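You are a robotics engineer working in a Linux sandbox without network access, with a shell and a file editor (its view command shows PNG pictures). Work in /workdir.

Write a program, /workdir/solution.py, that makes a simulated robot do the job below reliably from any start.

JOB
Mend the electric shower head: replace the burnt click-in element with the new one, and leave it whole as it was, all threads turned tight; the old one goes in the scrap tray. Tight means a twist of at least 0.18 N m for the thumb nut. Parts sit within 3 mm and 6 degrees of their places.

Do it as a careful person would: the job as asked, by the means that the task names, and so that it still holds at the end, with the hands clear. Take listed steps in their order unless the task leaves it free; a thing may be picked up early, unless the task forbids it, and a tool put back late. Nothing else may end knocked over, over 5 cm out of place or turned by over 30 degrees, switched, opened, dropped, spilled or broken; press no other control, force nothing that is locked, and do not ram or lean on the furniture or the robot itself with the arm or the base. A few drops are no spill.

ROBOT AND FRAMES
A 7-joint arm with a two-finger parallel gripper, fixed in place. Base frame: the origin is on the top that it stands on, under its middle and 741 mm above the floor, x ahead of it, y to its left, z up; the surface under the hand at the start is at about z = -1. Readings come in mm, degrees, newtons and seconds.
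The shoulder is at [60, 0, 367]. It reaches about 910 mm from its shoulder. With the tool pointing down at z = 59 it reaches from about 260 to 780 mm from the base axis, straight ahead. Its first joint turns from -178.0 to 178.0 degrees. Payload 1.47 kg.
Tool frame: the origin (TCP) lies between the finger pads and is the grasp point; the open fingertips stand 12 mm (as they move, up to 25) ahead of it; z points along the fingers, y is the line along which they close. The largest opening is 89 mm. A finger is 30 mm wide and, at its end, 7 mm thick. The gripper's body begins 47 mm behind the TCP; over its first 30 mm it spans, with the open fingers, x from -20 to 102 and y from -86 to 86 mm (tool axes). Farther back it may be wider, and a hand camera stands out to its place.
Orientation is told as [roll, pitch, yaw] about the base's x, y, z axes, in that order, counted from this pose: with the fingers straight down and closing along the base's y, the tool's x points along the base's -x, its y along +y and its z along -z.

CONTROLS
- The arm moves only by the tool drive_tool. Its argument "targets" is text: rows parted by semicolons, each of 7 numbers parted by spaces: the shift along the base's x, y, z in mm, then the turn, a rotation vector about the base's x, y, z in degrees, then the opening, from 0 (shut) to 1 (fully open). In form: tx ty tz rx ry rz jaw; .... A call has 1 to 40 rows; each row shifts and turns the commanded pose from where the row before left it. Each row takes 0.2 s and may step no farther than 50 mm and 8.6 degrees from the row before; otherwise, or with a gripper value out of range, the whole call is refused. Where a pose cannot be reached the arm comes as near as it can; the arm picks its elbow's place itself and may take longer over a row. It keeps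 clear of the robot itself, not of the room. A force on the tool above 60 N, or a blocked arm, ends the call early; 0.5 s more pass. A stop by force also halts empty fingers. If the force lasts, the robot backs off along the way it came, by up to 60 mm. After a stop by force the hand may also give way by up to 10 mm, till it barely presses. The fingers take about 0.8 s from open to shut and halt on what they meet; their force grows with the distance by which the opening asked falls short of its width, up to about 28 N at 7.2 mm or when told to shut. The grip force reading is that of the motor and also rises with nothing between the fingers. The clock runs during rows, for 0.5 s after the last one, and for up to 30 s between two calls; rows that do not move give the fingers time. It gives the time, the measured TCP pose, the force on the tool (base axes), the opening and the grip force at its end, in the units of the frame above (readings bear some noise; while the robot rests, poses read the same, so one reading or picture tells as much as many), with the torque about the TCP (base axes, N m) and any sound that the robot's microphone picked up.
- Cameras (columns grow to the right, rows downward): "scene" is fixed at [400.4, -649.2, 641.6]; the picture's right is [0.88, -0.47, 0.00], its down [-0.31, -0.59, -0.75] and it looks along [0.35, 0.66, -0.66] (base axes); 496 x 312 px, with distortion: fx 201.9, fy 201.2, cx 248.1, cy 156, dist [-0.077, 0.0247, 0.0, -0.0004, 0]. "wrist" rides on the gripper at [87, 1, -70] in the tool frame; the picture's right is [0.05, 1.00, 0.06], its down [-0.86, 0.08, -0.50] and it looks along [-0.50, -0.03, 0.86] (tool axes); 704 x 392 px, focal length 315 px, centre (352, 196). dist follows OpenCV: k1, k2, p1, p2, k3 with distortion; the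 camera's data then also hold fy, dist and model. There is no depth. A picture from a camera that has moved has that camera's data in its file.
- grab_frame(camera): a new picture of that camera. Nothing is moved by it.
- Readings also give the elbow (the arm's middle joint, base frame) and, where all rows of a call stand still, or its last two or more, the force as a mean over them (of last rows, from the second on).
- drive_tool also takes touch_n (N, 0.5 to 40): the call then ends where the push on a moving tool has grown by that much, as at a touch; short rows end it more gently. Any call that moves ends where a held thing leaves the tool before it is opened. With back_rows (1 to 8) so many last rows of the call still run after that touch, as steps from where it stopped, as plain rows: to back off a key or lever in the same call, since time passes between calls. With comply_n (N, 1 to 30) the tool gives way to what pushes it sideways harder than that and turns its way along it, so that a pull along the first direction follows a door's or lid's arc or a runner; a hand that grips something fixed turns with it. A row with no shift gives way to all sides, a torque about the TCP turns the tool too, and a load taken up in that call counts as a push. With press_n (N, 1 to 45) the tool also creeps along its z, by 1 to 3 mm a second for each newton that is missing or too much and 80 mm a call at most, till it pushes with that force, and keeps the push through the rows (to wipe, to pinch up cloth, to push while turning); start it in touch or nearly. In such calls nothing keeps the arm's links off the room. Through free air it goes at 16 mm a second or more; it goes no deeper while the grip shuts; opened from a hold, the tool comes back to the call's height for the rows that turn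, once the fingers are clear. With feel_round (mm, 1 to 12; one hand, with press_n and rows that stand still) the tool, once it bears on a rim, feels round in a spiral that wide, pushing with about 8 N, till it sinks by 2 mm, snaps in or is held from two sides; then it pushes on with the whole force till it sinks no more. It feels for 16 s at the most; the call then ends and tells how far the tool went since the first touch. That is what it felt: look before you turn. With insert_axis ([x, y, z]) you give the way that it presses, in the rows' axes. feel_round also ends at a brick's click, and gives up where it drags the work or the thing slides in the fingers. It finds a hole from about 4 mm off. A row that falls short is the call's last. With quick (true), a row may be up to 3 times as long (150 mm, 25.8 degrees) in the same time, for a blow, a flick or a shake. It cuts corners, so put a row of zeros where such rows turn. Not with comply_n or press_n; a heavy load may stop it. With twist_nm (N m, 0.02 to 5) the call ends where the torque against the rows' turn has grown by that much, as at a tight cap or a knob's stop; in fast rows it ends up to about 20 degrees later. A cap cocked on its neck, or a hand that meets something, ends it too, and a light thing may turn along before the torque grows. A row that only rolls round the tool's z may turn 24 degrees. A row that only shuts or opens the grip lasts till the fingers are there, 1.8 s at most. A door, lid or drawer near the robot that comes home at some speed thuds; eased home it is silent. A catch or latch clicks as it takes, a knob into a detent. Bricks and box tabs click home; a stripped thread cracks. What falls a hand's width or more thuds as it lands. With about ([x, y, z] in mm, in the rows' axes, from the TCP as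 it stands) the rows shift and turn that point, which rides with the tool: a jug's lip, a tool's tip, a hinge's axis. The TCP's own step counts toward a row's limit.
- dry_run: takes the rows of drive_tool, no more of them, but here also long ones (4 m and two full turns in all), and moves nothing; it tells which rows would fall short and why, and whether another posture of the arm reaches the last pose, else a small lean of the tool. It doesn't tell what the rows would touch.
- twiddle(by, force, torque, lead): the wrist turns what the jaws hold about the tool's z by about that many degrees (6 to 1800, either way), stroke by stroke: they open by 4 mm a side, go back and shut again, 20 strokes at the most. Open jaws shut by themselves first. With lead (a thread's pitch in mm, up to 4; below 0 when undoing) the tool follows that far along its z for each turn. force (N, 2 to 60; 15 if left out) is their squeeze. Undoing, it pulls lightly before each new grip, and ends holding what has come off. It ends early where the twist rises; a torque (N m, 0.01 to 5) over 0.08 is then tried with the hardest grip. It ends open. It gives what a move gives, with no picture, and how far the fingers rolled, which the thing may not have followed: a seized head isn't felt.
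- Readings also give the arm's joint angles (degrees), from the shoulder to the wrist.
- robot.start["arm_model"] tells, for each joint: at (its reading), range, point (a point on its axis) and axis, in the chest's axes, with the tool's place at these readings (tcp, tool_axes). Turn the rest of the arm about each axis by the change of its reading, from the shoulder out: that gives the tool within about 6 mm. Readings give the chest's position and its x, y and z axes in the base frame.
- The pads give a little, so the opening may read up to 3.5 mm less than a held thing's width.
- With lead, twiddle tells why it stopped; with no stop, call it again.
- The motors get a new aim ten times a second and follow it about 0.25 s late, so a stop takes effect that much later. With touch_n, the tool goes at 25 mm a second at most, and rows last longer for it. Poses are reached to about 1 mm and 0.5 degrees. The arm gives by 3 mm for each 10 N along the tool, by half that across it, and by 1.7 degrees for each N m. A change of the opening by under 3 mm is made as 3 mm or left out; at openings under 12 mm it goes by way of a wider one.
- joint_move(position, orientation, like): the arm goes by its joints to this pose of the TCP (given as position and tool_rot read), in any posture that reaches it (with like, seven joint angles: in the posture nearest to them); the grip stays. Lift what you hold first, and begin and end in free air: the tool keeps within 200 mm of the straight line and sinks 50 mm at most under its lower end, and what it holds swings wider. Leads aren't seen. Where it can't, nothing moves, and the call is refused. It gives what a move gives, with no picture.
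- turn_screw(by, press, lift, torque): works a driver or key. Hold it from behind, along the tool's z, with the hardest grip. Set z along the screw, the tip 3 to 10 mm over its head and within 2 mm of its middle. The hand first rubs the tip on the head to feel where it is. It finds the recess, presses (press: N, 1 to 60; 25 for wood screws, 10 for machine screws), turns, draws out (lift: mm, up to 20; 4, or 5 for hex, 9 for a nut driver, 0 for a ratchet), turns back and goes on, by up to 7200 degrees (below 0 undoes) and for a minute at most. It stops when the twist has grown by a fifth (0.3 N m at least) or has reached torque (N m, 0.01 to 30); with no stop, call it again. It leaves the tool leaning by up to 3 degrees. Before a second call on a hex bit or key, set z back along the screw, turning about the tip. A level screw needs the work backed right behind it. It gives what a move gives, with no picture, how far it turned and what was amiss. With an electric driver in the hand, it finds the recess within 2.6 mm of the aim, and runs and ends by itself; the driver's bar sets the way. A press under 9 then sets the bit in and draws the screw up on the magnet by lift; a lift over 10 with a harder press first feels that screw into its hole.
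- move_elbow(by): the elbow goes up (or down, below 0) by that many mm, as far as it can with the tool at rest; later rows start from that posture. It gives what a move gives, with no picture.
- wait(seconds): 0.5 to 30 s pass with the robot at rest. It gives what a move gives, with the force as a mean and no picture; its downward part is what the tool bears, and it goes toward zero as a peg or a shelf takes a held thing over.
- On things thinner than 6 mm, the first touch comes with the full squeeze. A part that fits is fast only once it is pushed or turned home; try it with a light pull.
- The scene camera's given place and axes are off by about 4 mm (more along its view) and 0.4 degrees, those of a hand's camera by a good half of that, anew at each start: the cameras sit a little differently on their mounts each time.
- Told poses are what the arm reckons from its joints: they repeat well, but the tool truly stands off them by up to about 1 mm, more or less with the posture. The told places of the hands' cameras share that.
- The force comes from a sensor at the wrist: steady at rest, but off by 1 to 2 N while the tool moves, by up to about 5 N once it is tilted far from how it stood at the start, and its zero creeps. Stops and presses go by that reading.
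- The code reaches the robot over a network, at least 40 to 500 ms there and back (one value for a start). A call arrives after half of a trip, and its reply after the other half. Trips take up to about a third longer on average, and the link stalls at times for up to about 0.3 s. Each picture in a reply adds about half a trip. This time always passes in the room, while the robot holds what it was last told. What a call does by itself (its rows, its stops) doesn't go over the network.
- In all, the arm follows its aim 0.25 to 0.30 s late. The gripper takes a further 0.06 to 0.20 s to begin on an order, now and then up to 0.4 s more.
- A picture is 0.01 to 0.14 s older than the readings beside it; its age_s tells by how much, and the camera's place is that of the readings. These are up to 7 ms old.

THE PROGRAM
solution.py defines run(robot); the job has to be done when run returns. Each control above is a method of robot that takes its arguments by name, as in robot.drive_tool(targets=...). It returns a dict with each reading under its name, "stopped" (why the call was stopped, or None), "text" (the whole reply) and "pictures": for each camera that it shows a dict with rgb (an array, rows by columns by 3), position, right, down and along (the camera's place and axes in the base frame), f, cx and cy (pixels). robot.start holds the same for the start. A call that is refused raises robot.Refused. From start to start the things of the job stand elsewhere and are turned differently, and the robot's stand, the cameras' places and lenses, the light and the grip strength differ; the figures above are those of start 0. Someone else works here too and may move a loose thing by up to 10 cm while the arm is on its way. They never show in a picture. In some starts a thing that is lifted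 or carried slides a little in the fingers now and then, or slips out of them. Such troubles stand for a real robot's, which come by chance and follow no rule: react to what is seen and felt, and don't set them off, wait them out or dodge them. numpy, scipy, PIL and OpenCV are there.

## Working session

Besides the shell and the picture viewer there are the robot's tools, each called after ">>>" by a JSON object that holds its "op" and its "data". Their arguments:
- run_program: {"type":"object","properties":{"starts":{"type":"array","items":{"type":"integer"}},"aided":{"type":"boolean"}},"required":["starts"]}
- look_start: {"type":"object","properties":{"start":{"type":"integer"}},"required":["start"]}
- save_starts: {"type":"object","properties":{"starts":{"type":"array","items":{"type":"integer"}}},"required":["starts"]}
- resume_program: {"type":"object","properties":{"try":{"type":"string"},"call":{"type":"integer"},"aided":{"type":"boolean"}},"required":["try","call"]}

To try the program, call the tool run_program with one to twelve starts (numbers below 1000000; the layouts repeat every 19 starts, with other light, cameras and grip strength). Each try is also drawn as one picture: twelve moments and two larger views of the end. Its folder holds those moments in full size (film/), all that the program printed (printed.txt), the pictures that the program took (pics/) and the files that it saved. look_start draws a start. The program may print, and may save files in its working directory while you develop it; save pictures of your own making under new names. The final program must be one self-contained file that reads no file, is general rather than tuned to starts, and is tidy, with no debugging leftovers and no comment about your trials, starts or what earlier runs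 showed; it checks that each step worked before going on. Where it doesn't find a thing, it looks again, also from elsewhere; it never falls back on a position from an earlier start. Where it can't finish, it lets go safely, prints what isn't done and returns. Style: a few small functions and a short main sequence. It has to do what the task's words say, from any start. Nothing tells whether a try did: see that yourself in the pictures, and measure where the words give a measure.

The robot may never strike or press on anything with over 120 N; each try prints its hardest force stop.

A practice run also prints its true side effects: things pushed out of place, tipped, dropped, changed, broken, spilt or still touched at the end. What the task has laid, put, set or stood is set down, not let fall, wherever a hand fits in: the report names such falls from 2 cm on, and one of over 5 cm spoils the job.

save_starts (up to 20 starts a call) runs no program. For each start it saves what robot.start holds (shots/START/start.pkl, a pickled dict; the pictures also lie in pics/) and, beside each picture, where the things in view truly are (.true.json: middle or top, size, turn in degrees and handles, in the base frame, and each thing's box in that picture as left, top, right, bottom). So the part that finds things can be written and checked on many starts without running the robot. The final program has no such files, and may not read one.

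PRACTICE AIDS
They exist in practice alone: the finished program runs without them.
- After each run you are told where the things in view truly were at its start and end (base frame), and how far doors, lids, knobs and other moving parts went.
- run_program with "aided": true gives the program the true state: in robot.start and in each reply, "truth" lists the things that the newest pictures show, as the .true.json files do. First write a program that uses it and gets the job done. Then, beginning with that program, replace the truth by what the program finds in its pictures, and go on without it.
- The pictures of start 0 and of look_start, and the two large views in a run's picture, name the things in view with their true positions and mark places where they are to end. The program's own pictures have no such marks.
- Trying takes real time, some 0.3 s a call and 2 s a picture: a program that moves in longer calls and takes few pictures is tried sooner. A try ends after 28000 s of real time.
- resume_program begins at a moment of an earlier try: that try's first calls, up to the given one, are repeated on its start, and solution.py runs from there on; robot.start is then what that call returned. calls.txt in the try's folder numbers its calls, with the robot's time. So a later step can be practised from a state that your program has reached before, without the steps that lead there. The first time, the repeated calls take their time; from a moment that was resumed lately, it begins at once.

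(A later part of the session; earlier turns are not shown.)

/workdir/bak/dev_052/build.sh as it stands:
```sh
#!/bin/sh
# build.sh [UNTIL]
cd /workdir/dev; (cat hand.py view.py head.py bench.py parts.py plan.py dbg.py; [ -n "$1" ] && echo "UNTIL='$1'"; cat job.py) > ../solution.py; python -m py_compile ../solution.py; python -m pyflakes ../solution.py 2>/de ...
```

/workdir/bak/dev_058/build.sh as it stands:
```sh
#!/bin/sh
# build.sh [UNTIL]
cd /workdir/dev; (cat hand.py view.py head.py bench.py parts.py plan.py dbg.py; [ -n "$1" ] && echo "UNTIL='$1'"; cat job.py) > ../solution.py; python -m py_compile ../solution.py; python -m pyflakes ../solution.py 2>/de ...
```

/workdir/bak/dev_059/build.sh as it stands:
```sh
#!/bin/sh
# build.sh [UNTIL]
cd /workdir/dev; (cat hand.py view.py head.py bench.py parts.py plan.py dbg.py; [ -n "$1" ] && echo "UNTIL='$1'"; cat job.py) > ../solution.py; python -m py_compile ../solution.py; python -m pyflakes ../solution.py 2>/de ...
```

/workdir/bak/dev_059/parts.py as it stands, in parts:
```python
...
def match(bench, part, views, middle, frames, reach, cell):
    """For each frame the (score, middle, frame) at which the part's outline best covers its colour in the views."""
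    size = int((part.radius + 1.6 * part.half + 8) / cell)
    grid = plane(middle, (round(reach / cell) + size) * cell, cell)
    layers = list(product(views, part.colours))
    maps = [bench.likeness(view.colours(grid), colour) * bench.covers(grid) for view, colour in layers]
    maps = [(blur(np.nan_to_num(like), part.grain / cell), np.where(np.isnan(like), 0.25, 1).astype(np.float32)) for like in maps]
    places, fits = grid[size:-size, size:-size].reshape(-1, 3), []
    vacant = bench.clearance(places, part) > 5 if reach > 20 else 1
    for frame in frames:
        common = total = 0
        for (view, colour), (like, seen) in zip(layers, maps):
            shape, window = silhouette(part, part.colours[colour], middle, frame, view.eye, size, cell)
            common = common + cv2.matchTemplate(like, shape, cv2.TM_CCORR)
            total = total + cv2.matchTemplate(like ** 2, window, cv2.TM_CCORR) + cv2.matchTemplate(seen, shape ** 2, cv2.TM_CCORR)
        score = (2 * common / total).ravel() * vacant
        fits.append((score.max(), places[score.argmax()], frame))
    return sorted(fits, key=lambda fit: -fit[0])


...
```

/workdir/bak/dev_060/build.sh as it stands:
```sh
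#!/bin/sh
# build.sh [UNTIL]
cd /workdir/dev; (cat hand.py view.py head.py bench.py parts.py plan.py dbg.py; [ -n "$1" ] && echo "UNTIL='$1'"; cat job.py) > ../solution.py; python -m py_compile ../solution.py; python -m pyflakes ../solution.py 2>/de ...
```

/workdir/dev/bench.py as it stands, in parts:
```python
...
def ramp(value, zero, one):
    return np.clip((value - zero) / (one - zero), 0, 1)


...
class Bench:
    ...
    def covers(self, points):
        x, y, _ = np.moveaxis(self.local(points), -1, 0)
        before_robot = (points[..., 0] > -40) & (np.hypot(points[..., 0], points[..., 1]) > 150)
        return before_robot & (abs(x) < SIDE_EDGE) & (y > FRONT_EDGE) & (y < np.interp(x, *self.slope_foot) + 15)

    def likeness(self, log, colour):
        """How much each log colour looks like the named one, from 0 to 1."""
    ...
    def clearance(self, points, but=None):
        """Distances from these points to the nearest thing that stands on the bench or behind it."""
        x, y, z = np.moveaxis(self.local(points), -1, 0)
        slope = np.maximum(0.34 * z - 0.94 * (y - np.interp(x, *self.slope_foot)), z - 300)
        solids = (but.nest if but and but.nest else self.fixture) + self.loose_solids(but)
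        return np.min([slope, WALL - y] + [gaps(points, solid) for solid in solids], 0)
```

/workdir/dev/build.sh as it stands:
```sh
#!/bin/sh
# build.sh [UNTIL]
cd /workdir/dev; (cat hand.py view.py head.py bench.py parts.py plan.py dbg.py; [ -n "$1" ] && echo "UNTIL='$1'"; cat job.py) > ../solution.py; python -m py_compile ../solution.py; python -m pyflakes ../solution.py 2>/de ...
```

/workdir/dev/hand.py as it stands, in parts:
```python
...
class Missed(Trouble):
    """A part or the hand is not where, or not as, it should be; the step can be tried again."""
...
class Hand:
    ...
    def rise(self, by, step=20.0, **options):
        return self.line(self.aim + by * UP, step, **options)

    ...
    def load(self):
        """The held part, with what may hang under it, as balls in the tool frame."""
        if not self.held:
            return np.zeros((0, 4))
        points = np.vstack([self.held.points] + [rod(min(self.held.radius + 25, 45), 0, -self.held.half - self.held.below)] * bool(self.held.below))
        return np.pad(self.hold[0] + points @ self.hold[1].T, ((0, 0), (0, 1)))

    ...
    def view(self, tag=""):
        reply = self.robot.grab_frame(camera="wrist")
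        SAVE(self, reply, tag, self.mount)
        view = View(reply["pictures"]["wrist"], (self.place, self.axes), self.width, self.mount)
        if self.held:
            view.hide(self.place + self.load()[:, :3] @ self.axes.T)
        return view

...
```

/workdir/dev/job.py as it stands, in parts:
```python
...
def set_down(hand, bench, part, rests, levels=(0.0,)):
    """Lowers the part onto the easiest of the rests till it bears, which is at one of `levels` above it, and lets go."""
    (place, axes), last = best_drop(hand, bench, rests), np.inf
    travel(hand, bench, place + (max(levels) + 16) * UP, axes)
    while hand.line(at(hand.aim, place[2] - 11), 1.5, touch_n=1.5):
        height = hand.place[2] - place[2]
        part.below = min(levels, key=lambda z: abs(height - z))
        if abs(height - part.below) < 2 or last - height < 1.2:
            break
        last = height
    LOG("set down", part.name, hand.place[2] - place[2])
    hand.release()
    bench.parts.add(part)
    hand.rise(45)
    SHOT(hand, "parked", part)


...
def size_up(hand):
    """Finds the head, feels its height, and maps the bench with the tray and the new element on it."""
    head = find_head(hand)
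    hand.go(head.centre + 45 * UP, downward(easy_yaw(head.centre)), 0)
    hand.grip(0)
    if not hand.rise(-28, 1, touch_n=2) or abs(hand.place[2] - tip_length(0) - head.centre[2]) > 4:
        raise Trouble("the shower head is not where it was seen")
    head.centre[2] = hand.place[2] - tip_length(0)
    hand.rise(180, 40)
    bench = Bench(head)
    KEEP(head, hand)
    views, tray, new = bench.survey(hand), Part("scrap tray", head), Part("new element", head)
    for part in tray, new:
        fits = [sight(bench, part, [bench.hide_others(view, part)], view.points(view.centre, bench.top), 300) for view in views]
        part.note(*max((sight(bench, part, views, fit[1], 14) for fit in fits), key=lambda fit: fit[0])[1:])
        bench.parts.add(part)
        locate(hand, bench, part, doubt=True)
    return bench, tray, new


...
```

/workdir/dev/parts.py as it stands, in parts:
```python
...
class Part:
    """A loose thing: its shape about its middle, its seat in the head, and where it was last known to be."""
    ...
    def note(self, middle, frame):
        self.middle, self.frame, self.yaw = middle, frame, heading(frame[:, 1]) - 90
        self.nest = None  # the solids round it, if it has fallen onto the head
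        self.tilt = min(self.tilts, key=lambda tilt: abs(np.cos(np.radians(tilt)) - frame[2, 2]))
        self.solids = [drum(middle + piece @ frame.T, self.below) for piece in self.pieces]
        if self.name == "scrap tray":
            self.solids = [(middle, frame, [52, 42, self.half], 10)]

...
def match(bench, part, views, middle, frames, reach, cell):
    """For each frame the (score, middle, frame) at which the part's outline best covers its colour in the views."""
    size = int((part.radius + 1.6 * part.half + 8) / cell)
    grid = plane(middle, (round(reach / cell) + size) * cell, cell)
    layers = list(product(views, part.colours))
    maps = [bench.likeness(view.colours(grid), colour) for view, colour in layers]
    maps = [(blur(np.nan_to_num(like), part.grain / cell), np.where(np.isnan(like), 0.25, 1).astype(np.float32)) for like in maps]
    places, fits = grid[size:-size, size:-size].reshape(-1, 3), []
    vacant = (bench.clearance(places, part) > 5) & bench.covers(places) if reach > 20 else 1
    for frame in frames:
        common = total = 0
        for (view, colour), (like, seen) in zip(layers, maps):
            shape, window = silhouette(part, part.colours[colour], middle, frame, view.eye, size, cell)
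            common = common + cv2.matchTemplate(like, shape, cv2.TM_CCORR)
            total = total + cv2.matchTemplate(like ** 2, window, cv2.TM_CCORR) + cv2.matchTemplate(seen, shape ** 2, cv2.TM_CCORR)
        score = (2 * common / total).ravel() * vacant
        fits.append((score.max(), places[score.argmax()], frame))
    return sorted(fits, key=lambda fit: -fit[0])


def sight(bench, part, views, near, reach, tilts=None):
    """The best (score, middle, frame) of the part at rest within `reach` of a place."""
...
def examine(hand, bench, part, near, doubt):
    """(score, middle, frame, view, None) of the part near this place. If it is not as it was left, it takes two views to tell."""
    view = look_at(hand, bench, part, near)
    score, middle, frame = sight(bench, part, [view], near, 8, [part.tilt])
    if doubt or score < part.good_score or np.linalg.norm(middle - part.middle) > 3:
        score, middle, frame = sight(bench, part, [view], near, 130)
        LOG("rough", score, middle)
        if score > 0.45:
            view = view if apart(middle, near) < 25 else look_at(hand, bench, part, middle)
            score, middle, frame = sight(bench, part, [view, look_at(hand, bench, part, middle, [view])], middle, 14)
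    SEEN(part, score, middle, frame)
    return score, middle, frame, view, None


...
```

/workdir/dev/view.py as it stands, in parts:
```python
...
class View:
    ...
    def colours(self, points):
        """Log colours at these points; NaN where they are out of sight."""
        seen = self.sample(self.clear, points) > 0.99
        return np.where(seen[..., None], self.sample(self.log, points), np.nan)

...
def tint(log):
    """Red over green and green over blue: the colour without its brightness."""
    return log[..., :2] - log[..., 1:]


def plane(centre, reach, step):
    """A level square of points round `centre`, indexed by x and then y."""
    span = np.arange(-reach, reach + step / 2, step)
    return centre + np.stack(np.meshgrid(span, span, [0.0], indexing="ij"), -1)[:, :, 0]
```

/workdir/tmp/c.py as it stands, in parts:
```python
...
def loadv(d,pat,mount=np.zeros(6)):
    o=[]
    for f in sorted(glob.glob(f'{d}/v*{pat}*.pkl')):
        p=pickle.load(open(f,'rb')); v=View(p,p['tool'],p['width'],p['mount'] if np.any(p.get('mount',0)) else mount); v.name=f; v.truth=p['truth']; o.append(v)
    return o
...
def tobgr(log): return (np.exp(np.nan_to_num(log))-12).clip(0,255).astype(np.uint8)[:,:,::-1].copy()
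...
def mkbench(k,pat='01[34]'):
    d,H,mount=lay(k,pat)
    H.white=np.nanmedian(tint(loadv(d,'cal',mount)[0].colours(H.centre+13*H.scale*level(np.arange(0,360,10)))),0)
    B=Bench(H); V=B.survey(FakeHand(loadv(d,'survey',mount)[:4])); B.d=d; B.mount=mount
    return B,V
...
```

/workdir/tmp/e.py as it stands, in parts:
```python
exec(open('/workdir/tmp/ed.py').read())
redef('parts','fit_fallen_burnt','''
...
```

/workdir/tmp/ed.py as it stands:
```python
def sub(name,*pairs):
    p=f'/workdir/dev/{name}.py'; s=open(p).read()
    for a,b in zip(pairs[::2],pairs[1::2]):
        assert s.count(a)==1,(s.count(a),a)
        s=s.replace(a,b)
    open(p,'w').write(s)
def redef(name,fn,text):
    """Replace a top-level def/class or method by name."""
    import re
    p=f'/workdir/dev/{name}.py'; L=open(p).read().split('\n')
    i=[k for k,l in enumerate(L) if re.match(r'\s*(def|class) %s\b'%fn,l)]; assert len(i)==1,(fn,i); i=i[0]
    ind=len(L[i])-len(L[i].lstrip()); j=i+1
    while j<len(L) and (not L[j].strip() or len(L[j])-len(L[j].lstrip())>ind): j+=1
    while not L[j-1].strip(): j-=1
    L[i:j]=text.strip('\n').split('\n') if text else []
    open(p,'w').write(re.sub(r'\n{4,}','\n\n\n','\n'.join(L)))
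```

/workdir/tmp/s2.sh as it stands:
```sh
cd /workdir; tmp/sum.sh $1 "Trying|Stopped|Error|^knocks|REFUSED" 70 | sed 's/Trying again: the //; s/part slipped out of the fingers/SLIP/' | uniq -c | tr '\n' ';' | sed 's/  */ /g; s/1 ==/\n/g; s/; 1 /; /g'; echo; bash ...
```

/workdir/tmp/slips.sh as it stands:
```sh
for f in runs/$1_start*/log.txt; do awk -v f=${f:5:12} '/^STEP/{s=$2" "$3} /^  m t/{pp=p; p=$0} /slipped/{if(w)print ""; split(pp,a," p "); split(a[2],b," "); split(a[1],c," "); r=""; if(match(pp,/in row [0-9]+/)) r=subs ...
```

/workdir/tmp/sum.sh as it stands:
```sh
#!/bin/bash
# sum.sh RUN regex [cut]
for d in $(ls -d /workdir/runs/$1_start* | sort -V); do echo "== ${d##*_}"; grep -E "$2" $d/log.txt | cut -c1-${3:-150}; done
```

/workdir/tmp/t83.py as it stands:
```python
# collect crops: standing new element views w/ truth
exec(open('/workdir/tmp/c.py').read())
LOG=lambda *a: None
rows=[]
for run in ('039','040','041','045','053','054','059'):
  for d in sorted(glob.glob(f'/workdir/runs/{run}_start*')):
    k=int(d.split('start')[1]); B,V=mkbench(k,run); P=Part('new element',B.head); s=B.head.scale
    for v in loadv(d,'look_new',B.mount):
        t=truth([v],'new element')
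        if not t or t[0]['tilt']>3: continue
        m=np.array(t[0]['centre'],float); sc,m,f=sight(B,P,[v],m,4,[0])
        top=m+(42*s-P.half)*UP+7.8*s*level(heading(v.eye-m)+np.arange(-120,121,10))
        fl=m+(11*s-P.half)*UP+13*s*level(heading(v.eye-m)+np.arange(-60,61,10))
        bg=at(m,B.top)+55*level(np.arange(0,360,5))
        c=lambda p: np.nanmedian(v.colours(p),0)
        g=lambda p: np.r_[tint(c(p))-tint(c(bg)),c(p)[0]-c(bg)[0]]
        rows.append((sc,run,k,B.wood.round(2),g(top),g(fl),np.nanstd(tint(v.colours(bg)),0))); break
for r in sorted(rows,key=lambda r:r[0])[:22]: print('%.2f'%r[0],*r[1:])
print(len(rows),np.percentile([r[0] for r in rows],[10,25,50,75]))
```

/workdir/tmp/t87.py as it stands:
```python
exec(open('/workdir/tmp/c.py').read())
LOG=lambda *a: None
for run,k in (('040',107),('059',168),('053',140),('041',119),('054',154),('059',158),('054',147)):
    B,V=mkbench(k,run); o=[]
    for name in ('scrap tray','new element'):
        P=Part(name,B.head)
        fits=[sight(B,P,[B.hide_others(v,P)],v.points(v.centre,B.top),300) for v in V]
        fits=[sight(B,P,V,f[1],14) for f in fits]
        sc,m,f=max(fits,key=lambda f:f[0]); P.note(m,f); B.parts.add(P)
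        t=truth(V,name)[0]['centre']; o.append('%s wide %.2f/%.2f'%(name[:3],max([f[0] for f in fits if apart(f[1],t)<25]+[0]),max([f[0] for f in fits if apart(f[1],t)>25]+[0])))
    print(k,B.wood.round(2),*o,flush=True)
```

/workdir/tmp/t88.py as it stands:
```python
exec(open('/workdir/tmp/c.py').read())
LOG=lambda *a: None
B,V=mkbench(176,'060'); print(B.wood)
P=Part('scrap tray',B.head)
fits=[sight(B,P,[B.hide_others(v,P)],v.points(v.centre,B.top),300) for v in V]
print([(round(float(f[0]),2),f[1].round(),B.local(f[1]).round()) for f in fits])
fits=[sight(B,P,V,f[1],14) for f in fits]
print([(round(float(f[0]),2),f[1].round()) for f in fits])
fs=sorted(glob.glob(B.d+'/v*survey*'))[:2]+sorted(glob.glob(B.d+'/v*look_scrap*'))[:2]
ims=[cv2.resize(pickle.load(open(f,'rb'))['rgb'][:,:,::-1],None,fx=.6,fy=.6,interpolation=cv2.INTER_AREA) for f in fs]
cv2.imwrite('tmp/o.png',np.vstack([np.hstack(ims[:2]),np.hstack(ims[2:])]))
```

```bash
cd /workdir && python - <<'E'
exec(open('/workdir/tmp/ed.py').read())
sub('parts','''bench.likeness(view.colours(grid), colour) for''','''bench.likeness(view.colours(grid), colour) * bench.covers(grid) for''',
'''vacant = (bench.clearance(places, part) > 5) & bench.covers(places) if reach > 20 else 1''','''vacant = bench.clearance(places, part) > 5 if reach > 20 else 1''')
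sub('job','''        last = height
    LOG''','''        last = height
    else:
        hand.rise(45)
        raise Missed(f"there was nothing under the {part.name}")
    LOG''')
E
python tmp/t88.py; sed -i "s/for run,k in .*/for run,k in (('040',107),('059',168),('060',176),('041',119),('054',154),('054',147)):/" tmp/t87.py; python tmp/t87.py;  sh dev/build.sh
```

```text
[0.24 0.52]
[(0.97, array([308.,  35.,   6.]), array([-220.,   15.,   14.])), (0.93, array([306.,  31.,   6.]), array([-222.,   11.,   14.])), (0.13, array([621., -36.,   6.]), array([100.,   6.,  14.])), (0.14, array([644., -90.,   6.]), array([134., -43.,  14.]))]
[(0.82, array([307.,  33.,   6.])), (0.82, array([307.,  33.,   6.])), (0.11, array([649., -21.,   6.])), (0.13, array([673., -90.,   6.]))]
107 [0.47 0.29] scr wide 0.79/0.13 new wide 0.74/0.49
168 [0.45 0.35] scr wide 0.54/0.04 new wide 0.73/0.52
176 [0.24 0.52] scr wide 0.82/0.13 new wide 0.83/0.30
119 [0.43 0.39] scr wide 0.72/0.11 new wide 0.81/0.48
154 [0.41 0.79] scr wide 0.83/0.09 new wide 0.72/0.36
147 [0.22 1.26] scr wide 0.86/0.15 new wide 0.81/0.25
1615 ../solution.py
```

```bash
cd /workdir && python - <<'E'
exec(open('/workdir/tmp/ed.py').read())
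sub('job','''        part.note(*max((sight(bench, part, views, fit[1], 14) for fit in fits), key=lambda fit: fit[0])[1:])
''','''        part.note(*max(fits, key=lambda fit: fit[0] + sight(bench, part, views, fit[1], 14)[0])[1:])
''')
E
sh dev/build.sh
```

```text
1615 ../solution.py
```

>>> {"op": "run_program", "data": {"starts": [176,174,177,178,179,181,182,183,185,186,187,188], "aided": true}}

```text
start 176: the program ran to its end; ended at 1556 s after 704 calls; force stops 0; side effects: none; picture: runs/061_start176/film.png
truly, at the start (base frame, mm): spray plate middle [518.0, -40.0, 104.0], turned -11.0 degrees; new element middle [660.0, -50.0, 4.0], turned 66.0 degrees; thumb nut middle [504.0, -109.0, 100.0], turned -17.0 degrees; thumb nut middle [606.0, 8.0, 99.0], turned -11.0 degrees; thumb nut middle [454.0, 37.0, 100.0], turned -127.0 degrees; scrap tray top [308.0, 33.0, -5.0], turned 27.0 degrees
truly, at the end (base frame, mm): coil spacer middle [549.0, -46.0, 34.0], turned -156.0 degrees; heating chamber middle [614.0, -222.0, 26.0], turned 146.0 degrees; strainer disc middle [236.0, -281.0, -3.0], turned -90.0 degrees; flow restrictor middle [549.0, -343.0, 0.0], turned -60.0 degrees; spray plate middle [424.0, -252.0, 11.0], turned -45.0 degrees; new element middle [521.0, -21.0, 51.0], turned 171.0 degrees; thumb nut middle [353.0, -100.0, 2.0], turned -51.0 degrees; thumb nut middle [642.0, -136.0, 2.0], turned -152.0 degrees; thumb nut middle [284.0, -199.0, 2.0], turned -175.0 degrees; burnt click-in element middle [309.0, 33.0, 20.0], turned -1.0 degrees; scrap tray top [308.0, 33.0, -5.0], turned 27.0 degrees

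start 174: the program ran to its end; ended at 1118 s after 569 calls; force stops 0; side effects: none; picture: runs/061_start174/film.png
truly, at the start (base frame, mm): spray plate middle [199.0, -395.0, 111.0], turned -87.0 degrees; new element middle [184.0, -529.0, 5.0], turned 147.0 degrees; thumb nut middle [124.0, -399.0, 105.0], turned -87.0 degrees; thumb nut middle [272.0, -473.0, 105.0], turned -87.0 degrees; thumb nut middle [262.0, -308.0, 107.0], turned -65.0 degrees; scrap tray top [206.0, -120.0, -5.0], turned -79.0 degrees
truly, at the end (base frame, mm): spray plate middle [200.0, -395.0, 111.0], turned -87.0 degrees; thumb nut middle [124.0, -399.0, 105.0], turned -35.0 degrees; thumb nut middle [272.0, -473.0, 105.0], turned -4.0 degrees; thumb nut middle [262.0, -308.0, 105.0], turned -101.0 degrees; burnt click-in element middle [211.0, -145.0, 22.0], turned -45.0 degrees; leaflet middle [493.0, -436.0, 131.0], turned -99.0 degrees; scrap tray middle [206.0, -121.0, 5.0], turned -79.0 degrees

start 177: the program ran to its end; ended at 1070 s after 571 calls; force stops 0; side effects: none; picture: runs/061_start177/film.png
truly, at the start (base frame, mm): spray plate middle [469.0, -106.0, 114.0], turned -30.0 degrees; new element middle [626.0, -232.0, 10.0], turned -15.0 degrees; thumb nut middle [432.0, -170.0, 110.0], turned 30.0 degrees; thumb nut middle [574.0, -88.0, 110.0], turned -48.0 degrees; thumb nut middle [432.0, -7.0, 109.0], turned -30.0 degrees; scrap tray top [352.0, 72.0, 0.0], turned -130.0 degrees; leaflet middle [631.0, 134.0, 133.0], turned -31.0 degrees; scrap tray middle [352.0, 72.0, 11.0], turned -130.0 degrees
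truly, at the end (base frame, mm): spray plate middle [470.0, -106.0, 114.0], turned -30.0 degrees; thumb nut middle [432.0, -170.0, 109.0], turned 167.0 degrees; thumb nut middle [574.0, -88.0, 109.0], turned 90.0 degrees; thumb nut middle [432.0, -7.0, 109.0], turned -5.0 degrees; burnt click-in element middle [353.0, 72.0, 27.0], turned -14.0 degrees; scrap tray top [352.0, 72.0, 0.0], turned -130.0 degrees; scrap tray middle [352.0, 72.0, 11.0], turned -130.0 degrees; leaflet middle [631.0, 134.0, 133.0], turned -31.0 degrees

start 178: the program ran to its end; ended at 1206 s after 589 calls; force stops 0; side effects: none; picture: runs/061_start178/film.png
truly, at the start (base frame, mm): spray plate middle [594.0, 172.0, 118.0], turned 0.0 degrees; new element middle [811.0, 333.0, 11.0], turned -37.0 degrees; thumb nut middle [593.0, 96.0, 114.0], turned -120.0 degrees; thumb nut middle [678.0, 241.0, 113.0], turned -132.0 degrees; thumb nut middle [510.0, 242.0, 114.0], turned -15.0 degrees; scrap tray top [369.0, 166.0, 1.0], turned -158.0 degrees; scrap tray middle [369.0, 166.0, 11.0], turned -158.0 degrees
truly, at the end (base frame, mm): spray plate middle [594.0, 172.0, 118.0], turned -1.0 degrees; thumb nut middle [593.0, 96.0, 113.0], turned -126.0 degrees; thumb nut middle [678.0, 241.0, 113.0], turned 88.0 degrees; thumb nut middle [510.0, 242.0, 113.0], turned -146.0 degrees; burnt click-in element middle [369.0, 167.0, 28.0], turned 20.0 degrees; scrap tray top [369.0, 166.0, 1.0], turned -158.0 degrees; leaflet middle [504.0, 488.0, 140.0], turned -2.0 degrees; scrap tray middle [369.0, 166.0, 11.0], turned -158.0 degrees

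start 179: the program ran to its end; ended at 1452 s after 615 calls; force stops 0; side effects: none; picture: runs/061_start179/film.png
truly, at the start (base frame, mm): spray plate middle [432.0, -79.0, 116.0], turned -35.0 degrees; new element middle [491.0, -163.0, 7.0], turned 36.0 degrees; thumb nut middle [388.0, -144.0, 112.0], turned 14.0 degrees; thumb nut middle [544.0, -70.0, 112.0], turned 7.0 degrees; thumb nut middle [402.0, 28.0, 112.0], turned -162.0 degrees; scrap tray top [245.0, 37.0, -3.0], turned 151.0 degrees; leaflet middle [596.0, 175.0, 130.0], turned -47.0 degrees
truly, at the end (base frame, mm): spray plate middle [432.0, -79.0, 116.0], turned -35.0 degrees; thumb nut middle [388.0, -144.0, 111.0], turned -18.0 degrees; thumb nut middle [544.0, -70.0, 111.0], turned -4.0 degrees; thumb nut middle [402.0, 28.0, 111.0], turned 68.0 degrees; burnt click-in element middle [267.0, 25.0, 25.0], turned 15.0 degrees; scrap tray top [245.0, 37.0, -3.0], turned 151.0 degrees; leaflet middle [596.0, 175.0, 130.0], turned -47.0 degrees; scrap tray middle [245.0, 37.0, 8.0], turned 151.0 degrees

start 181: the program ran to its end; ended at 871 s after 427 calls; force stops 0; side effects: none; picture: runs/061_start181/film.png
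truly, at the start (base frame, mm): spray plate middle [575.0, 106.0, 119.0], turned -5.0 degrees; new element middle [862.0, 128.0, 14.0], turned -135.0 degrees; thumb nut middle [569.0, 31.0, 114.0], turned -5.0 degrees; thumb nut middle [663.0, 168.0, 114.0], turned -5.0 degrees; thumb nut middle [498.0, 181.0, 116.0], turned -93.0 degrees; scrap tray top [385.0, 214.0, 4.0], turned 51.0 degrees; scrap tray middle [385.0, 214.0, 15.0], turned 51.0 degrees
truly, at the end (base frame, mm):

start 182: the program ran to its end; ended at 1173 s after 623 calls; force stops 0; side effects: none; picture: runs/061_start182/film.png
truly, at the start (base frame, mm): spray plate middle [433.0, 69.0, 111.0], turned -15.0 degrees; new element middle [473.0, -36.0, 11.0], turned 70.0 degrees; thumb nut middle [415.0, 1.0, 106.0], turned -15.0 degrees; thumb nut middle [523.0, 111.0, 106.0], turned -15.0 degrees; thumb nut middle [374.0, 150.0, 107.0], turned -153.0 degrees; scrap tray top [202.0, 208.0, 2.0], turned -1.0 degrees
truly, at the end (base frame, mm): spray plate middle [433.0, 69.0, 111.0], turned -15.0 degrees; thumb nut middle [415.0, 1.0, 106.0], turned 83.0 degrees; thumb nut middle [523.0, 111.0, 106.0], turned 76.0 degrees; thumb nut middle [374.0, 150.0, 106.0], turned 165.0 degrees; burnt click-in element middle [202.0, 208.0, 27.0], turned -4.0 degrees; scrap tray top [203.0, 208.0, 2.0], turned -1.0 degrees; scrap tray middle [203.0, 208.0, 13.0], turned -1.0 degrees; leaflet middle [436.0, 424.0, 140.0], turned -18.0 degrees

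start 183: the program ran to its end; ended at 1164 s after 581 calls; force stops 0; side effects: none; picture: runs/061_start183/film.png
truly, at the start (base frame, mm): spray plate middle [402.0, 224.0, 104.0], turned 5.0 degrees; new element middle [363.0, 95.0, 4.0], turned -169.0 degrees; thumb nut middle [408.0, 153.0, 100.0], turned -168.0 degrees; thumb nut middle [474.0, 294.0, 99.0], turned 5.0 degrees; thumb nut middle [319.0, 280.0, 100.0], turned 131.0 degrees; scrap tray top [199.0, 218.0, -5.0], turned -176.0 degrees
truly, at the end (base frame, mm): spray plate middle [402.0, 224.0, 104.0], turned 6.0 degrees; thumb nut middle [408.0, 153.0, 99.0], turned 18.0 degrees; thumb nut middle [474.0, 294.0, 99.0], turned 175.0 degrees; thumb nut middle [319.0, 280.0, 99.0], turned -178.0 degrees; burnt click-in element middle [198.0, 219.0, 20.0], turned -15.0 degrees; scrap tray top [199.0, 219.0, -5.0], turned -176.0 degrees; scrap tray middle [199.0, 219.0, 5.0], turned -176.0 degrees; leaflet middle [370.0, 584.0, 122.0], turned 4.0 degrees

start 185: the program ran to its end; ended at 1216 s after 583 calls; force stops 0; side effects: none; picture: runs/061_start185/film.png
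truly, at the start (base frame, mm): spray plate middle [458.0, 122.0, 120.0], turned -4.0 degrees; new element middle [406.0, 42.0, 13.0], turned -150.0 degrees; thumb nut middle [453.0, 46.0, 117.0], turned -112.0 degrees; thumb nut middle [546.0, 186.0, 116.0], turned 105.0 degrees; thumb nut middle [378.0, 197.0, 115.0], turned -4.0 degrees; scrap tray top [300.0, 189.0, 3.0], turned 104.0 degrees; leaflet middle [427.0, 413.0, 139.0], turned 2.0 degrees; scrap tray middle [300.0, 189.0, 14.0], turned 104.0 degrees
truly, at the end (base frame, mm): spray plate middle [457.0, 123.0, 120.0], turned -4.0 degrees; thumb nut middle [453.0, 46.0, 115.0], turned 174.0 degrees; thumb nut middle [546.0, 186.0, 115.0], turned 29.0 degrees; thumb nut middle [378.0, 197.0, 115.0], turned 43.0 degrees; burnt click-in element middle [302.0, 190.0, 30.0], turned 30.0 degrees; scrap tray top [301.0, 189.0, 3.0], turned 104.0 degrees; leaflet middle [427.0, 413.0, 139.0], turned 2.0 degrees; scrap tray middle [301.0, 189.0, 14.0], turned 104.0 degrees

start 186: the program ran to its end; ended at 1239 s after 620 calls; force stops 0; side effects: none; picture: runs/061_start186/film.png
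truly, at the start (base frame, mm): spray plate middle [507.0, 92.0, 112.0], turned 4.0 degrees; new element middle [701.0, 287.0, 6.0], turned 51.0 degrees; thumb nut middle [512.0, 16.0, 107.0], turned 4.0 degrees; thumb nut middle [585.0, 168.0, 107.0], turned 4.0 degrees; thumb nut middle [418.0, 155.0, 108.0], turned 79.0 degrees; scrap tray top [338.0, 56.0, -4.0], turned 160.0 degrees; leaflet middle [405.0, 414.0, 124.0], turned 6.0 degrees
truly, at the end (base frame, mm): spray plate middle [506.0, 92.0, 112.0], turned 4.0 degrees; thumb nut middle [512.0, 16.0, 107.0], turned 91.0 degrees; thumb nut middle [585.0, 168.0, 107.0], turned 71.0 degrees; thumb nut middle [418.0, 155.0, 107.0], turned 42.0 degrees; burnt click-in element middle [339.0, 57.0, 23.0], turned -31.0 degrees; scrap tray top [338.0, 56.0, -4.0], turned 160.0 degrees; scrap tray middle [338.0, 56.0, 6.0], turned 160.0 degrees; leaflet middle [405.0, 414.0, 124.0], turned 6.0 degrees

start 187: the program ran to its end; ended at 232 s after 91 calls; force stops 0; side effects: none; picture: runs/061_start187/film.png
truly, at the start (base frame, mm): spray plate middle [537.0, -18.0, 119.0], turned -11.0 degrees; new element middle [689.0, 58.0, 11.0], turned -136.0 degrees; thumb nut middle [522.0, -94.0, 114.0], turned 165.0 degrees; thumb nut middle [633.0, 35.0, 113.0], turned -11.0 degrees; thumb nut middle [466.0, 66.0, 113.0], turned -11.0 degrees; scrap tray top [342.0, 86.0, 1.0], turned -93.0 degrees; scrap tray middle [342.0, 86.0, 11.0], turned -93.0 degrees; leaflet middle [644.0, 231.0, 126.0], turned -13.0 degrees
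truly, at the end (base frame, mm): spray plate middle [537.0, -18.0, 119.0], turned -11.0 degrees; new element middle [689.0, 58.0, 11.0], turned -136.0 degrees; thumb nut middle [522.0, -94.0, 114.0], turned 165.0 degrees; thumb nut middle [633.0, 35.0, 113.0], turned -11.0 degrees; thumb nut middle [466.0, 66.0, 113.0], turned -11.0 degrees; scrap tray top [342.0, 86.0, 1.0], turned -93.0 degrees; scrap tray middle [342.0, 86.0, 11.0], turned -93.0 degrees

start 188: the program ran to its end; ended at 1490 s after 658 calls; force stops 0; side effects: none; picture: runs/061_start188/film.png
truly, at the start (base frame, mm): spray plate middle [541.0, 178.0, 113.0], turned 0.0 degrees; new element middle [681.0, 182.0, 13.0], turned 75.0 degrees; thumb nut middle [541.0, 107.0, 110.0], turned -123.0 degrees; thumb nut middle [619.0, 242.0, 109.0], turned -26.0 degrees; thumb nut middle [463.0, 242.0, 109.0], turned 36.0 degrees; scrap tray top [333.0, 238.0, 4.0], turned -11.0 degrees; leaflet middle [591.0, 467.0, 142.0], turned 5.0 degrees; scrap tray middle [333.0, 238.0, 15.0], turned -11.0 degrees
truly, at the end (base frame, mm): spray plate middle [540.0, 178.0, 113.0], turned 0.0 degrees; thumb nut middle [541.0, 107.0, 108.0], turned 5.0 degrees; thumb nut middle [619.0, 242.0, 108.0], turned -27.0 degrees; thumb nut middle [463.0, 242.0, 108.0], turned 34.0 degrees; burnt click-in element middle [334.0, 239.0, 29.0], turned 15.0 degrees; scrap tray top [333.0, 238.0, 4.0], turned -11.0 degrees; scrap tray middle [333.0, 238.0, 15.0], turned -11.0 degrees; leaflet middle [591.0, 467.0, 142.0], turned 5.0 degrees
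```

```bash
cd /workdir; sh tmp/s2.sh 061; echo; grep -v '^  m' runs/061_start187/log.txt | grep -v '^fits\|^rough' | cut -c1-150 | head -24; echo; grep -v '^  m' runs/061_start181/log.txt | cut -c1-170 | tail -22
```

```text
 
 start174; knocks 4 0.61; 
 start176; SLIP; knocks 4 0.61; SLIP; 4 chamber does not sit right; SLIP; 4 chamber does not sit right; SLIP; 4 chamber does not sit right; Stopped: the chamber could not be brought to its place. Not done: clos; 
 start177; knocks 4 0.59; 
 start178; knocks 4 0.48; 
 start179; knocks 4 0.56; 
 start181; SLIP; knocks 9 7.59; SLIP; Trying again: there was no room to grip the strainer; strainer has moved; strainer was not gripped; strainer has moved; Trying again: there was no room to grip the strainer; strainer has moved; strainer was not gripped; strainer has moved; Trying again: there was no room to grip the strainer; strainer has moved; strainer was not gripped; strainer has moved; Trying again: there was no room to grip the strainer; strainer has moved; strainer was not gripped; Stopped: the strainer could not be brought to its place. Not done: ope; 
 start182; knocks 4 0.39; thumb nut does not sit right; 
 start183; knocks 4 0.48; 
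 start185; knocks 4 0.16; 
 start186; knocks 4 0.34; 
 start187; Stopped: the new element was not found. Not done: open the head, scrap; 
 start188; knocks 4 0.46;
061_start176 stand 94.0 t121.4 row 4 n21  at 679.8 -33.0 95.4 -> SEEN 20 new element 0.87  tilt 94 way 73 from last 9.8 true 95
061_start176 out chamber t536.2 row 17 n20  at 690.5 -90.2 131.8 -> SEEN 31 chamber 0.43  tilt 90 way -115 from last 134.4 true 90
061_start176 back chamber t993.7 row 5 n5  at 614.5 -226.1 94.6 -> SEEN 76 chamber 0.99  tilt 0 way 0 from last 4.9 true 0
061_start176 back chamber t1231.8 row 22 n22  at 612.7 -222.9 70.1 -> SEEN 96 chamber 0.99  tilt 90 way -20 from last 61.8 true 90
061_start181 stand 100.2 t127.3 row 26 n28  at 696.3 -152.7 64.6 -> SEEN 21 new element 0.84  tilt 94 way 156 from last 25.0 true 95
061_start181 out strainer t607.9 row 12 n35  at 524.2 23.7 185.7 -> SEEN 33 strainer 0.85  tilt 45 way -144 from last 35.3 true 170

spot_head 67.01
spot_head 67.04
fit_head [539.94   1.55 141.18 109.36   1.1    0.82  -2.11   0.24   0.06  -0.29  -0.2 ] [78, 73, 73, 69, 74, 74] 0.22
HEAD [539.94   1.55 140.  ] -10.638783947387083 1.0987955372217095
SEEN 14 scrap tray 0.98 [341.68  86.73  11.28] tilt 0 way 0 from last 1.0 err [-0.32  0.73  0.28] yaw -93.0 tilt 0
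SEEN 17 new element 0.40 [773.    83.91  21.94] tilt 32 way 61 from last 88.4 err [84.   25.91 10.94] yaw -136.0 tilt 94
wide new element 0.71 [688.5   55.16  10.95]
SEEN 21 new element 0.40 [778.25  81.16  21.94] tilt 32 way 105 from last 92.8 err [89.25 23.16 10.94] yaw -136.0 tilt 94
wide new element 0.2 [412.95  -4.7   10.95]
wide new element 0.8 [688.1   57.54  10.95]
SEEN 26 new element 0.40 [777.6   81.04  21.94] tilt 32 way 103 from last 92.1 err [88.6  23.04 10.94] yaw -136.0 tilt 94
SEEN 29 new element 0.27 [665.94  76.05  42.61] tilt 35 way -45 from last 27.5 err [-23.06  18.05  31.61] yaw -136.0 tilt 94
wide new element 0.14 [226.94 -43.46  10.95]
wide new element 0.05 [459.17  91.55  10.95]
wide new element 0.19 [932.91 202.18  10.95]
wide new element 0.33 [859.94 -34.88  21.94]
wide new element 0.55 [663.99  26.25  21.94]
SEEN 35 new element 0.06 [623.49   5.25  10.95] tilt 94 way -161 from last 84.4 err [-65.51 -52.75  -0.05] yaw -136.0 tilt 94
wide new element 0.22 [280.26 377.22  10.95]
wide new element 0.64 [658.21  34.25  21.94]
SEEN 38 new element 0.39 [662.21  10.75  21.94] tilt 32 way 13 from last 55.3 err [-26.79 -47.25  10.94] yaw -136.0 tilt 94
wide new element 0.06 [169.51  60.42  21.94]
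wide new element 0.3 [269.1  352.76  10.95]
Stopped: the new element was not found. Not done: open the head, scrap the burnt element, fit the new element, close the head, tighten the thumb nuts.

grip cost strainer 1.02
SEEN 68 strainer 0.93 [ 713.99 -113.2     6.45] tilt 0 way 0 from last 8.5
Trying again: the strainer has moved
rough 0.94 [ 718.31 -109.89    6.45]
fits {0: 0.902}
SEEN 70 strainer 0.90 [ 719.99 -107.51    6.45] tilt 0 way 0 from last 0.3
grip cost strainer 1.45
shove cost 3.73 0.07
Trying again: there was no room to grip the strainer
rough 0.93 [ 718.46 -110.89    6.45]
fits {0: 0.901}
SEEN 72 strainer 0.90 [ 720.14 -108.51    6.45] tilt 0 way 0 from last 13.5 err [0.14 2.49 0.45] yaw -73.0 tilt 180
grip cost strainer 0.67
SEEN 73 strainer 0.93 [ 714.14 -108.51    6.45] tilt 0 way 0 from last 6.0 err [-5.86  2.49  0.45] yaw -73.0 tilt 180
Trying again: the strainer has moved
rough 0.94 [ 718.46 -110.2     6.45]
fits {0: 0.903}
SEEN 75 strainer 0.90 [ 719.14 -107.83    6.45] tilt 0 way 0 from last 1.2 err [-0.86  3.17  0.45] yaw -73.0 tilt 180
grip cost strainer 0.89
SEEN 76 strainer 0.93 [ 717.14 -104.83    6.45] tilt 0 way 0 from last 3.6 err [-2.86  6.17  0.45] yaw -73.0 tilt 180
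Trying again: the strainer was not gripped
Stopped: the strainer could not be brought to its place. Not done: open the head, scrap the burnt element, fit the new element, close the head, tighten the thumb nuts.
```

```bash
cd /workdir && cat > tmp/t89.py <<'E'
exec(open('/workdir/tmp/c.py').read())
LOG=lambda *a: None
B,V=mkbench(187,'061'); print(B.wood,B.head.white)
P=Part('new element',B.head); m=np.array([689.,58,11])
rows=[]
for v in loadv(B.d,'look_new',B.mount)[:3]:
    im=pickle.load(open(v.name,'rb'))['rgb'][:,:,::-1]
    g=plane(m,97,1.0); c=v.colours(g)
    print(v.name,sight(B,P,[v],m,8)[0],sight(B,P,[v],m,130)[:2])
    L=[cv2.cvtColor((np.nan_to_num(B.likeness(c,k))*255).astype(np.uint8),cv2.COLOR_GRAY2BGR) for k in ('orange','pale')]
    rows.append(np.hstack([cv2.resize(im,(350,195),interpolation=cv2.INTER_AREA),tobgr(c),*L]))
cv2.imwrite('tmp/o.png',np.vstack(rows))
E
python tmp/t89.py; cat dev/view.py | sed -n 1,200p
```

```text
[0.47 0.37] [-0.01  0.05]
/workdir/runs/061_start187/v015_look_new_element.pkl 0.81092554 (np.float32(0.73030543), array([690.5 ,  58.25,  10.95]))
/workdir/runs/061_start187/v016_look_new_element.pkl 0.79673696 (np.float32(0.48117933), array([663.  ,  29.5 ,  10.95]))
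/workdir/runs/061_start187/v017_look_new_element.pkl 0.854704 (np.float32(0.854704), array([688.25,  57.5 ,  10.95]))


# ---------------------------------------------------------------- pictures

class View:
    """A picture of the hand camera, with the camera's place corrected by `mount`."""

    def __init__(self, picture, tool, opening, mount=np.zeros(6)):
        self.picture = picture
        self.log = np.log(np.asarray(picture["rgb"], np.float32) + 12)
        self.f, self.centre = picture["f"], np.array([picture["cx"], picture["cy"]])
        self.remount(mount)
        self.clear = np.ones(self.log.shape[:2], np.float32)
        for low, high in finger_boxes(opening):
            self.hide(tool[0] + box_corners(np.subtract(low, 1), np.add(high, 1)) @ tool[1].T)

    def remount(self, mount):
        told = np.column_stack([self.picture[k] for k in ("right", "down", "along")])
        self.eye = np.array(self.picture["position"]) + told @ mount[:3]
        self.axes = told @ turn(mount[3:6])

    def pixels(self, points):
        local = (points - self.eye) @ self.axes
        return self.centre + self.f * local[..., :2] / np.maximum(local[..., 2:], 1.0)

    def points(self, pixels, z):
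        flat = (np.asarray(pixels, float) - self.centre) / self.f
        rays = np.concatenate([flat, np.ones_like(flat[..., :1])], -1) @ self.axes.T
        return self.eye + rays * (z - self.eye[2]) / np.minimum(rays[..., 2:], -1e-3)

    def hide(self, corners):
        """Leaves a convex thing out of the picture."""
        if ((corners - self.eye) @ self.axes[:, 2]).max() > 5:
            cv2.fillConvexPoly(self.clear, cv2.convexHull(np.clip(self.pixels(corners), -30000, 30000).astype(np.int32)), 0)

    def sample(self, image, points):
        pixels = self.pixels(points).astype(np.float32)
        count = pixels[..., 0].size
        grid = np.resize(pixels, (count // 1024 + 1, 1024, 2))
        values = cv2.remap(image, grid, None, cv2.INTER_LINEAR).reshape(-1, *image.shape[2:])
        return values[:count].reshape(*pixels.shape[:-1], *image.shape[2:])

    def colours(self, points):
        """Log colours at these points; NaN where they are out of sight."""
        seen = self.sample(self.clear, points) > 0.99
        return np.where(seen[..., None], self.sample(self.log, points), np.nan)

    def dots(self, size):
        """Pixels of the small dark spots of about that width (pixels)."""
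        grey, sigma = self.log.mean(2), max(0.35 * size, 0.9)
        dark = blur(grey, 2 * sigma) - blur(grey, sigma)
        peak = (dark == ndimage.maximum_filter(dark, 5)) & (dark > 0.03)
        y, x = np.add(np.nonzero(peak[1:-1, 1:-1]), 1)
        xx = dark[y, x + 1] + dark[y, x - 1] - 2 * dark[y, x]
        yy = dark[y + 1, x] + dark[y - 1, x] - 2 * dark[y, x]
        xy = (dark[y + 1, x + 1] + dark[y - 1, x - 1] - dark[y + 1, x - 1] - dark[y - 1, x + 1]) / 4
        is_round = xx * yy - xy ** 2 > 0.17 * (xx + yy) ** 2
        x, y, xx, yy = x[is_round], y[is_round], xx[is_round], yy[is_round]
        return np.column_stack([x - (dark[y, x + 1] - dark[y, x - 1]) / (2 * xx),
                                y - (dark[y + 1, x] - dark[y - 1, x]) / (2 * yy)])


def finger_boxes(opening):
    """Boxes (low corner, high corner) round the two fingers and their links, in the tool frame."""
    half, tip = opening / 2, tip_length(opening)
    boxes = [((-15, half, tip - 12), (15, half + 7, tip)),
             ((-16, half, tip - 42), (16, half + 12, tip - 12)),
             ((-17, half + 1, -50), (17, half + 30, tip - 42)),
             ((-20, half + 8, -77), (20, half + 42, -47))]
    return boxes + [((a[0], -b[1], a[2]), (b[0], -a[1], b[2])) for a, b in boxes]


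def box_corners(low, high):
    return np.array(list(product(*zip(low, high))), float)


def blur(image, sigma):
    return cv2.GaussianBlur(image, (0, 0), sigma)


def tint(log):
    """Red over green and green over blue: the colour without its brightness."""
    return log[..., :2] - log[..., 1:]


def plane(centre, reach, step):
    """A level square of points round `centre`, indexed by x and then y."""
    span = np.arange(-reach, reach + step / 2, step)
    return centre + np.stack(np.meshgrid(span, span, [0.0], indexing="ij"), -1)[:, :, 0]
```

View /workdir/tmp/o.png

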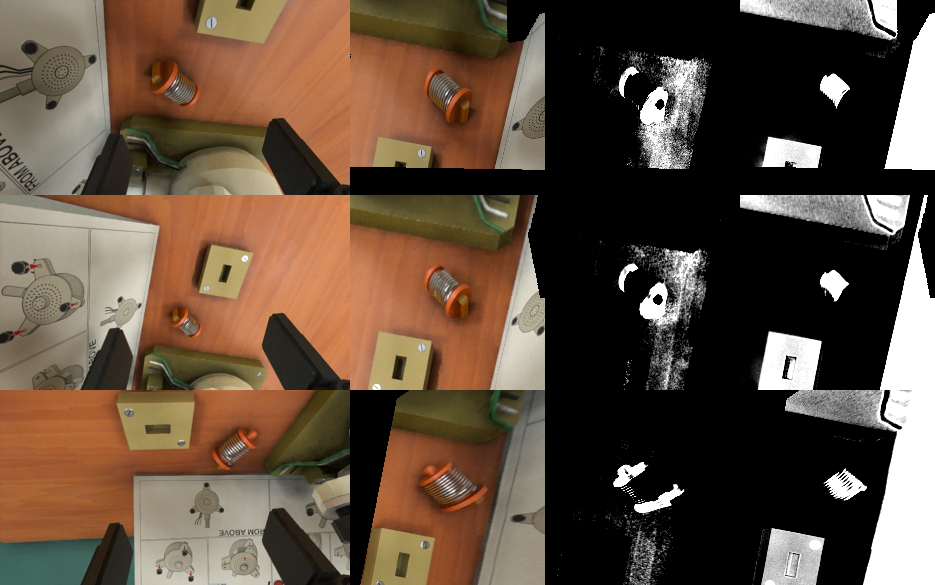

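```bash
cd /workdir && python - <<'E'
exec(open('/workdir/tmp/ed.py').read())
redef('bench','likeness','''
    def likeness(self, log, colour, cell=1.0):
        """How much each log colour of a grid with cells of that size looks like the named one, from 0 to 1."""
        tints = tint(log) - self.head.white
        red, yellow, woody = tints[..., 0], tints[..., 1], tints @ self.wood / (self.wood @ self.wood)
        usual = abs(red - self.wood[0]) < 0.1
        redder, yellower, lighter = (value - (np.median(value[usual]) if usual.any() else other)
                                     for value, other in zip((red, yellow, log[..., 0]), (*self.wood, np.nan)))
        hue = yellower * ramp(self.wood[0], 0.35, 0.45)  # helps to tell red and orange from a reddish top
        if colour == "orange":
            warmer, near = redder + 0.15 * hue.clip(0), partial(ndimage.uniform_filter, size=int(80 / cell))
            warmer -= near(np.where(usual, warmer, 0)) / (near(1.0 * usual) + 0.1)
            return ramp(warmer / np.clip(0.57 - self.wood[0], 0.1, 0.19), 0.35, 1).astype(np.float32)
        return {"wood": ramp(woody, 0.4, 0.7) * ramp(redder, 0.3, 0.1),
                "red": ramp(redder - 0.3 * hue.clip(-0.4, 0), 0.06, 0.19),
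                "green": ramp(red, 0.0, -0.3) * ramp(yellow, -0.2, 0.0),
                "blue": ramp(yellow, -0.05, -0.3),
                "grey": ramp(red + yellow, 0.02, -0.05) * ramp(red + yellow, -0.45, -0.3) * ramp(red, -0.2, -0.12),
                "dark": ramp(woody + 0.8 * lighter, 0.35, 0.05) * ramp(redder, 0.25, 0.1),
                "pale": ramp(woody, 0.8, 0.5) * ramp(abs(red), 0.4, 0.25) * ramp(yellow, -0.35, -0.2)}[colour].astype(np.float32)
''')
sub('parts','''bench.likeness(view.colours(grid), colour) *''','''bench.likeness(view.colours(grid), colour, cell) *''',
'''    score, middle, frame = sight(bench, part, [view], near, 8, [part.tilt])
''','''    score, middle, frame = unmoved = sight(bench, part, [view], near, 8, [part.tilt])
''',
'''        score, middle, frame = sight(bench, part, [view], near, 130)
''','''        score, middle, frame = max(unmoved, sight(bench, part, [view], near, 130), key=lambda fit: fit[0])
''')
E
python tmp/t89.py; python tmp/t83.py | (head -4; tail -1);  sed -i "s/('060',176)/('061',187)/" tmp/t87.py; python tmp/t87.py
```

```text
[0.47 0.37] [-0.01  0.05]
/workdir/runs/061_start187/v015_look_new_element.pkl 0.8206823 (np.float32(0.8206823), array([687.25,  58.  ,  10.95]))
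/workdir/runs/061_start187/v016_look_new_element.pkl 0.8048309 (np.float32(0.8408105), array([707.5 ,  70.5 ,  21.94]))
/workdir/runs/061_start187/v017_look_new_element.pkl 0.85548043 (np.float32(0.85548043), array([688.25,  57.5 ,  10.95]))
0.89 059 168 [0.45 0.35] [ 0.06  0.38 -0.09] [ 0.02  0.22 -0.27] [0.04 0.08]
0.94 039 22 [0.14 0.67] [0.48 0.08 0.16] [ 0.45 -0.05 -0.08] [0.13 0.09]
0.94 053 136 [0.31 0.29] [0.24 0.56 0.02] [ 0.26  0.55 -0.29] [0.08 0.17]
0.94 054 155 [0.43 0.27] [0.28 0.16 0.01] [ 0.26  0.17 -0.06] [0.07 0.08]
107 [0.47 0.29] scr wide 0.79/0.13 new wide 0.74/0.33
168 [0.45 0.35] scr wide 0.54/0.04 new wide 0.73/0.44
187 [0.47 0.37] scr wide 0.72/0.09 new wide 0.82/0.51
119 [0.43 0.39] scr wide 0.72/0.11 new wide 0.81/0.35
154 [0.41 0.79] scr wide 0.83/0.09 new wide 0.72/0.36
147 [0.22 1.26] scr wide 0.86/0.15 new wide 0.81/0.25
```

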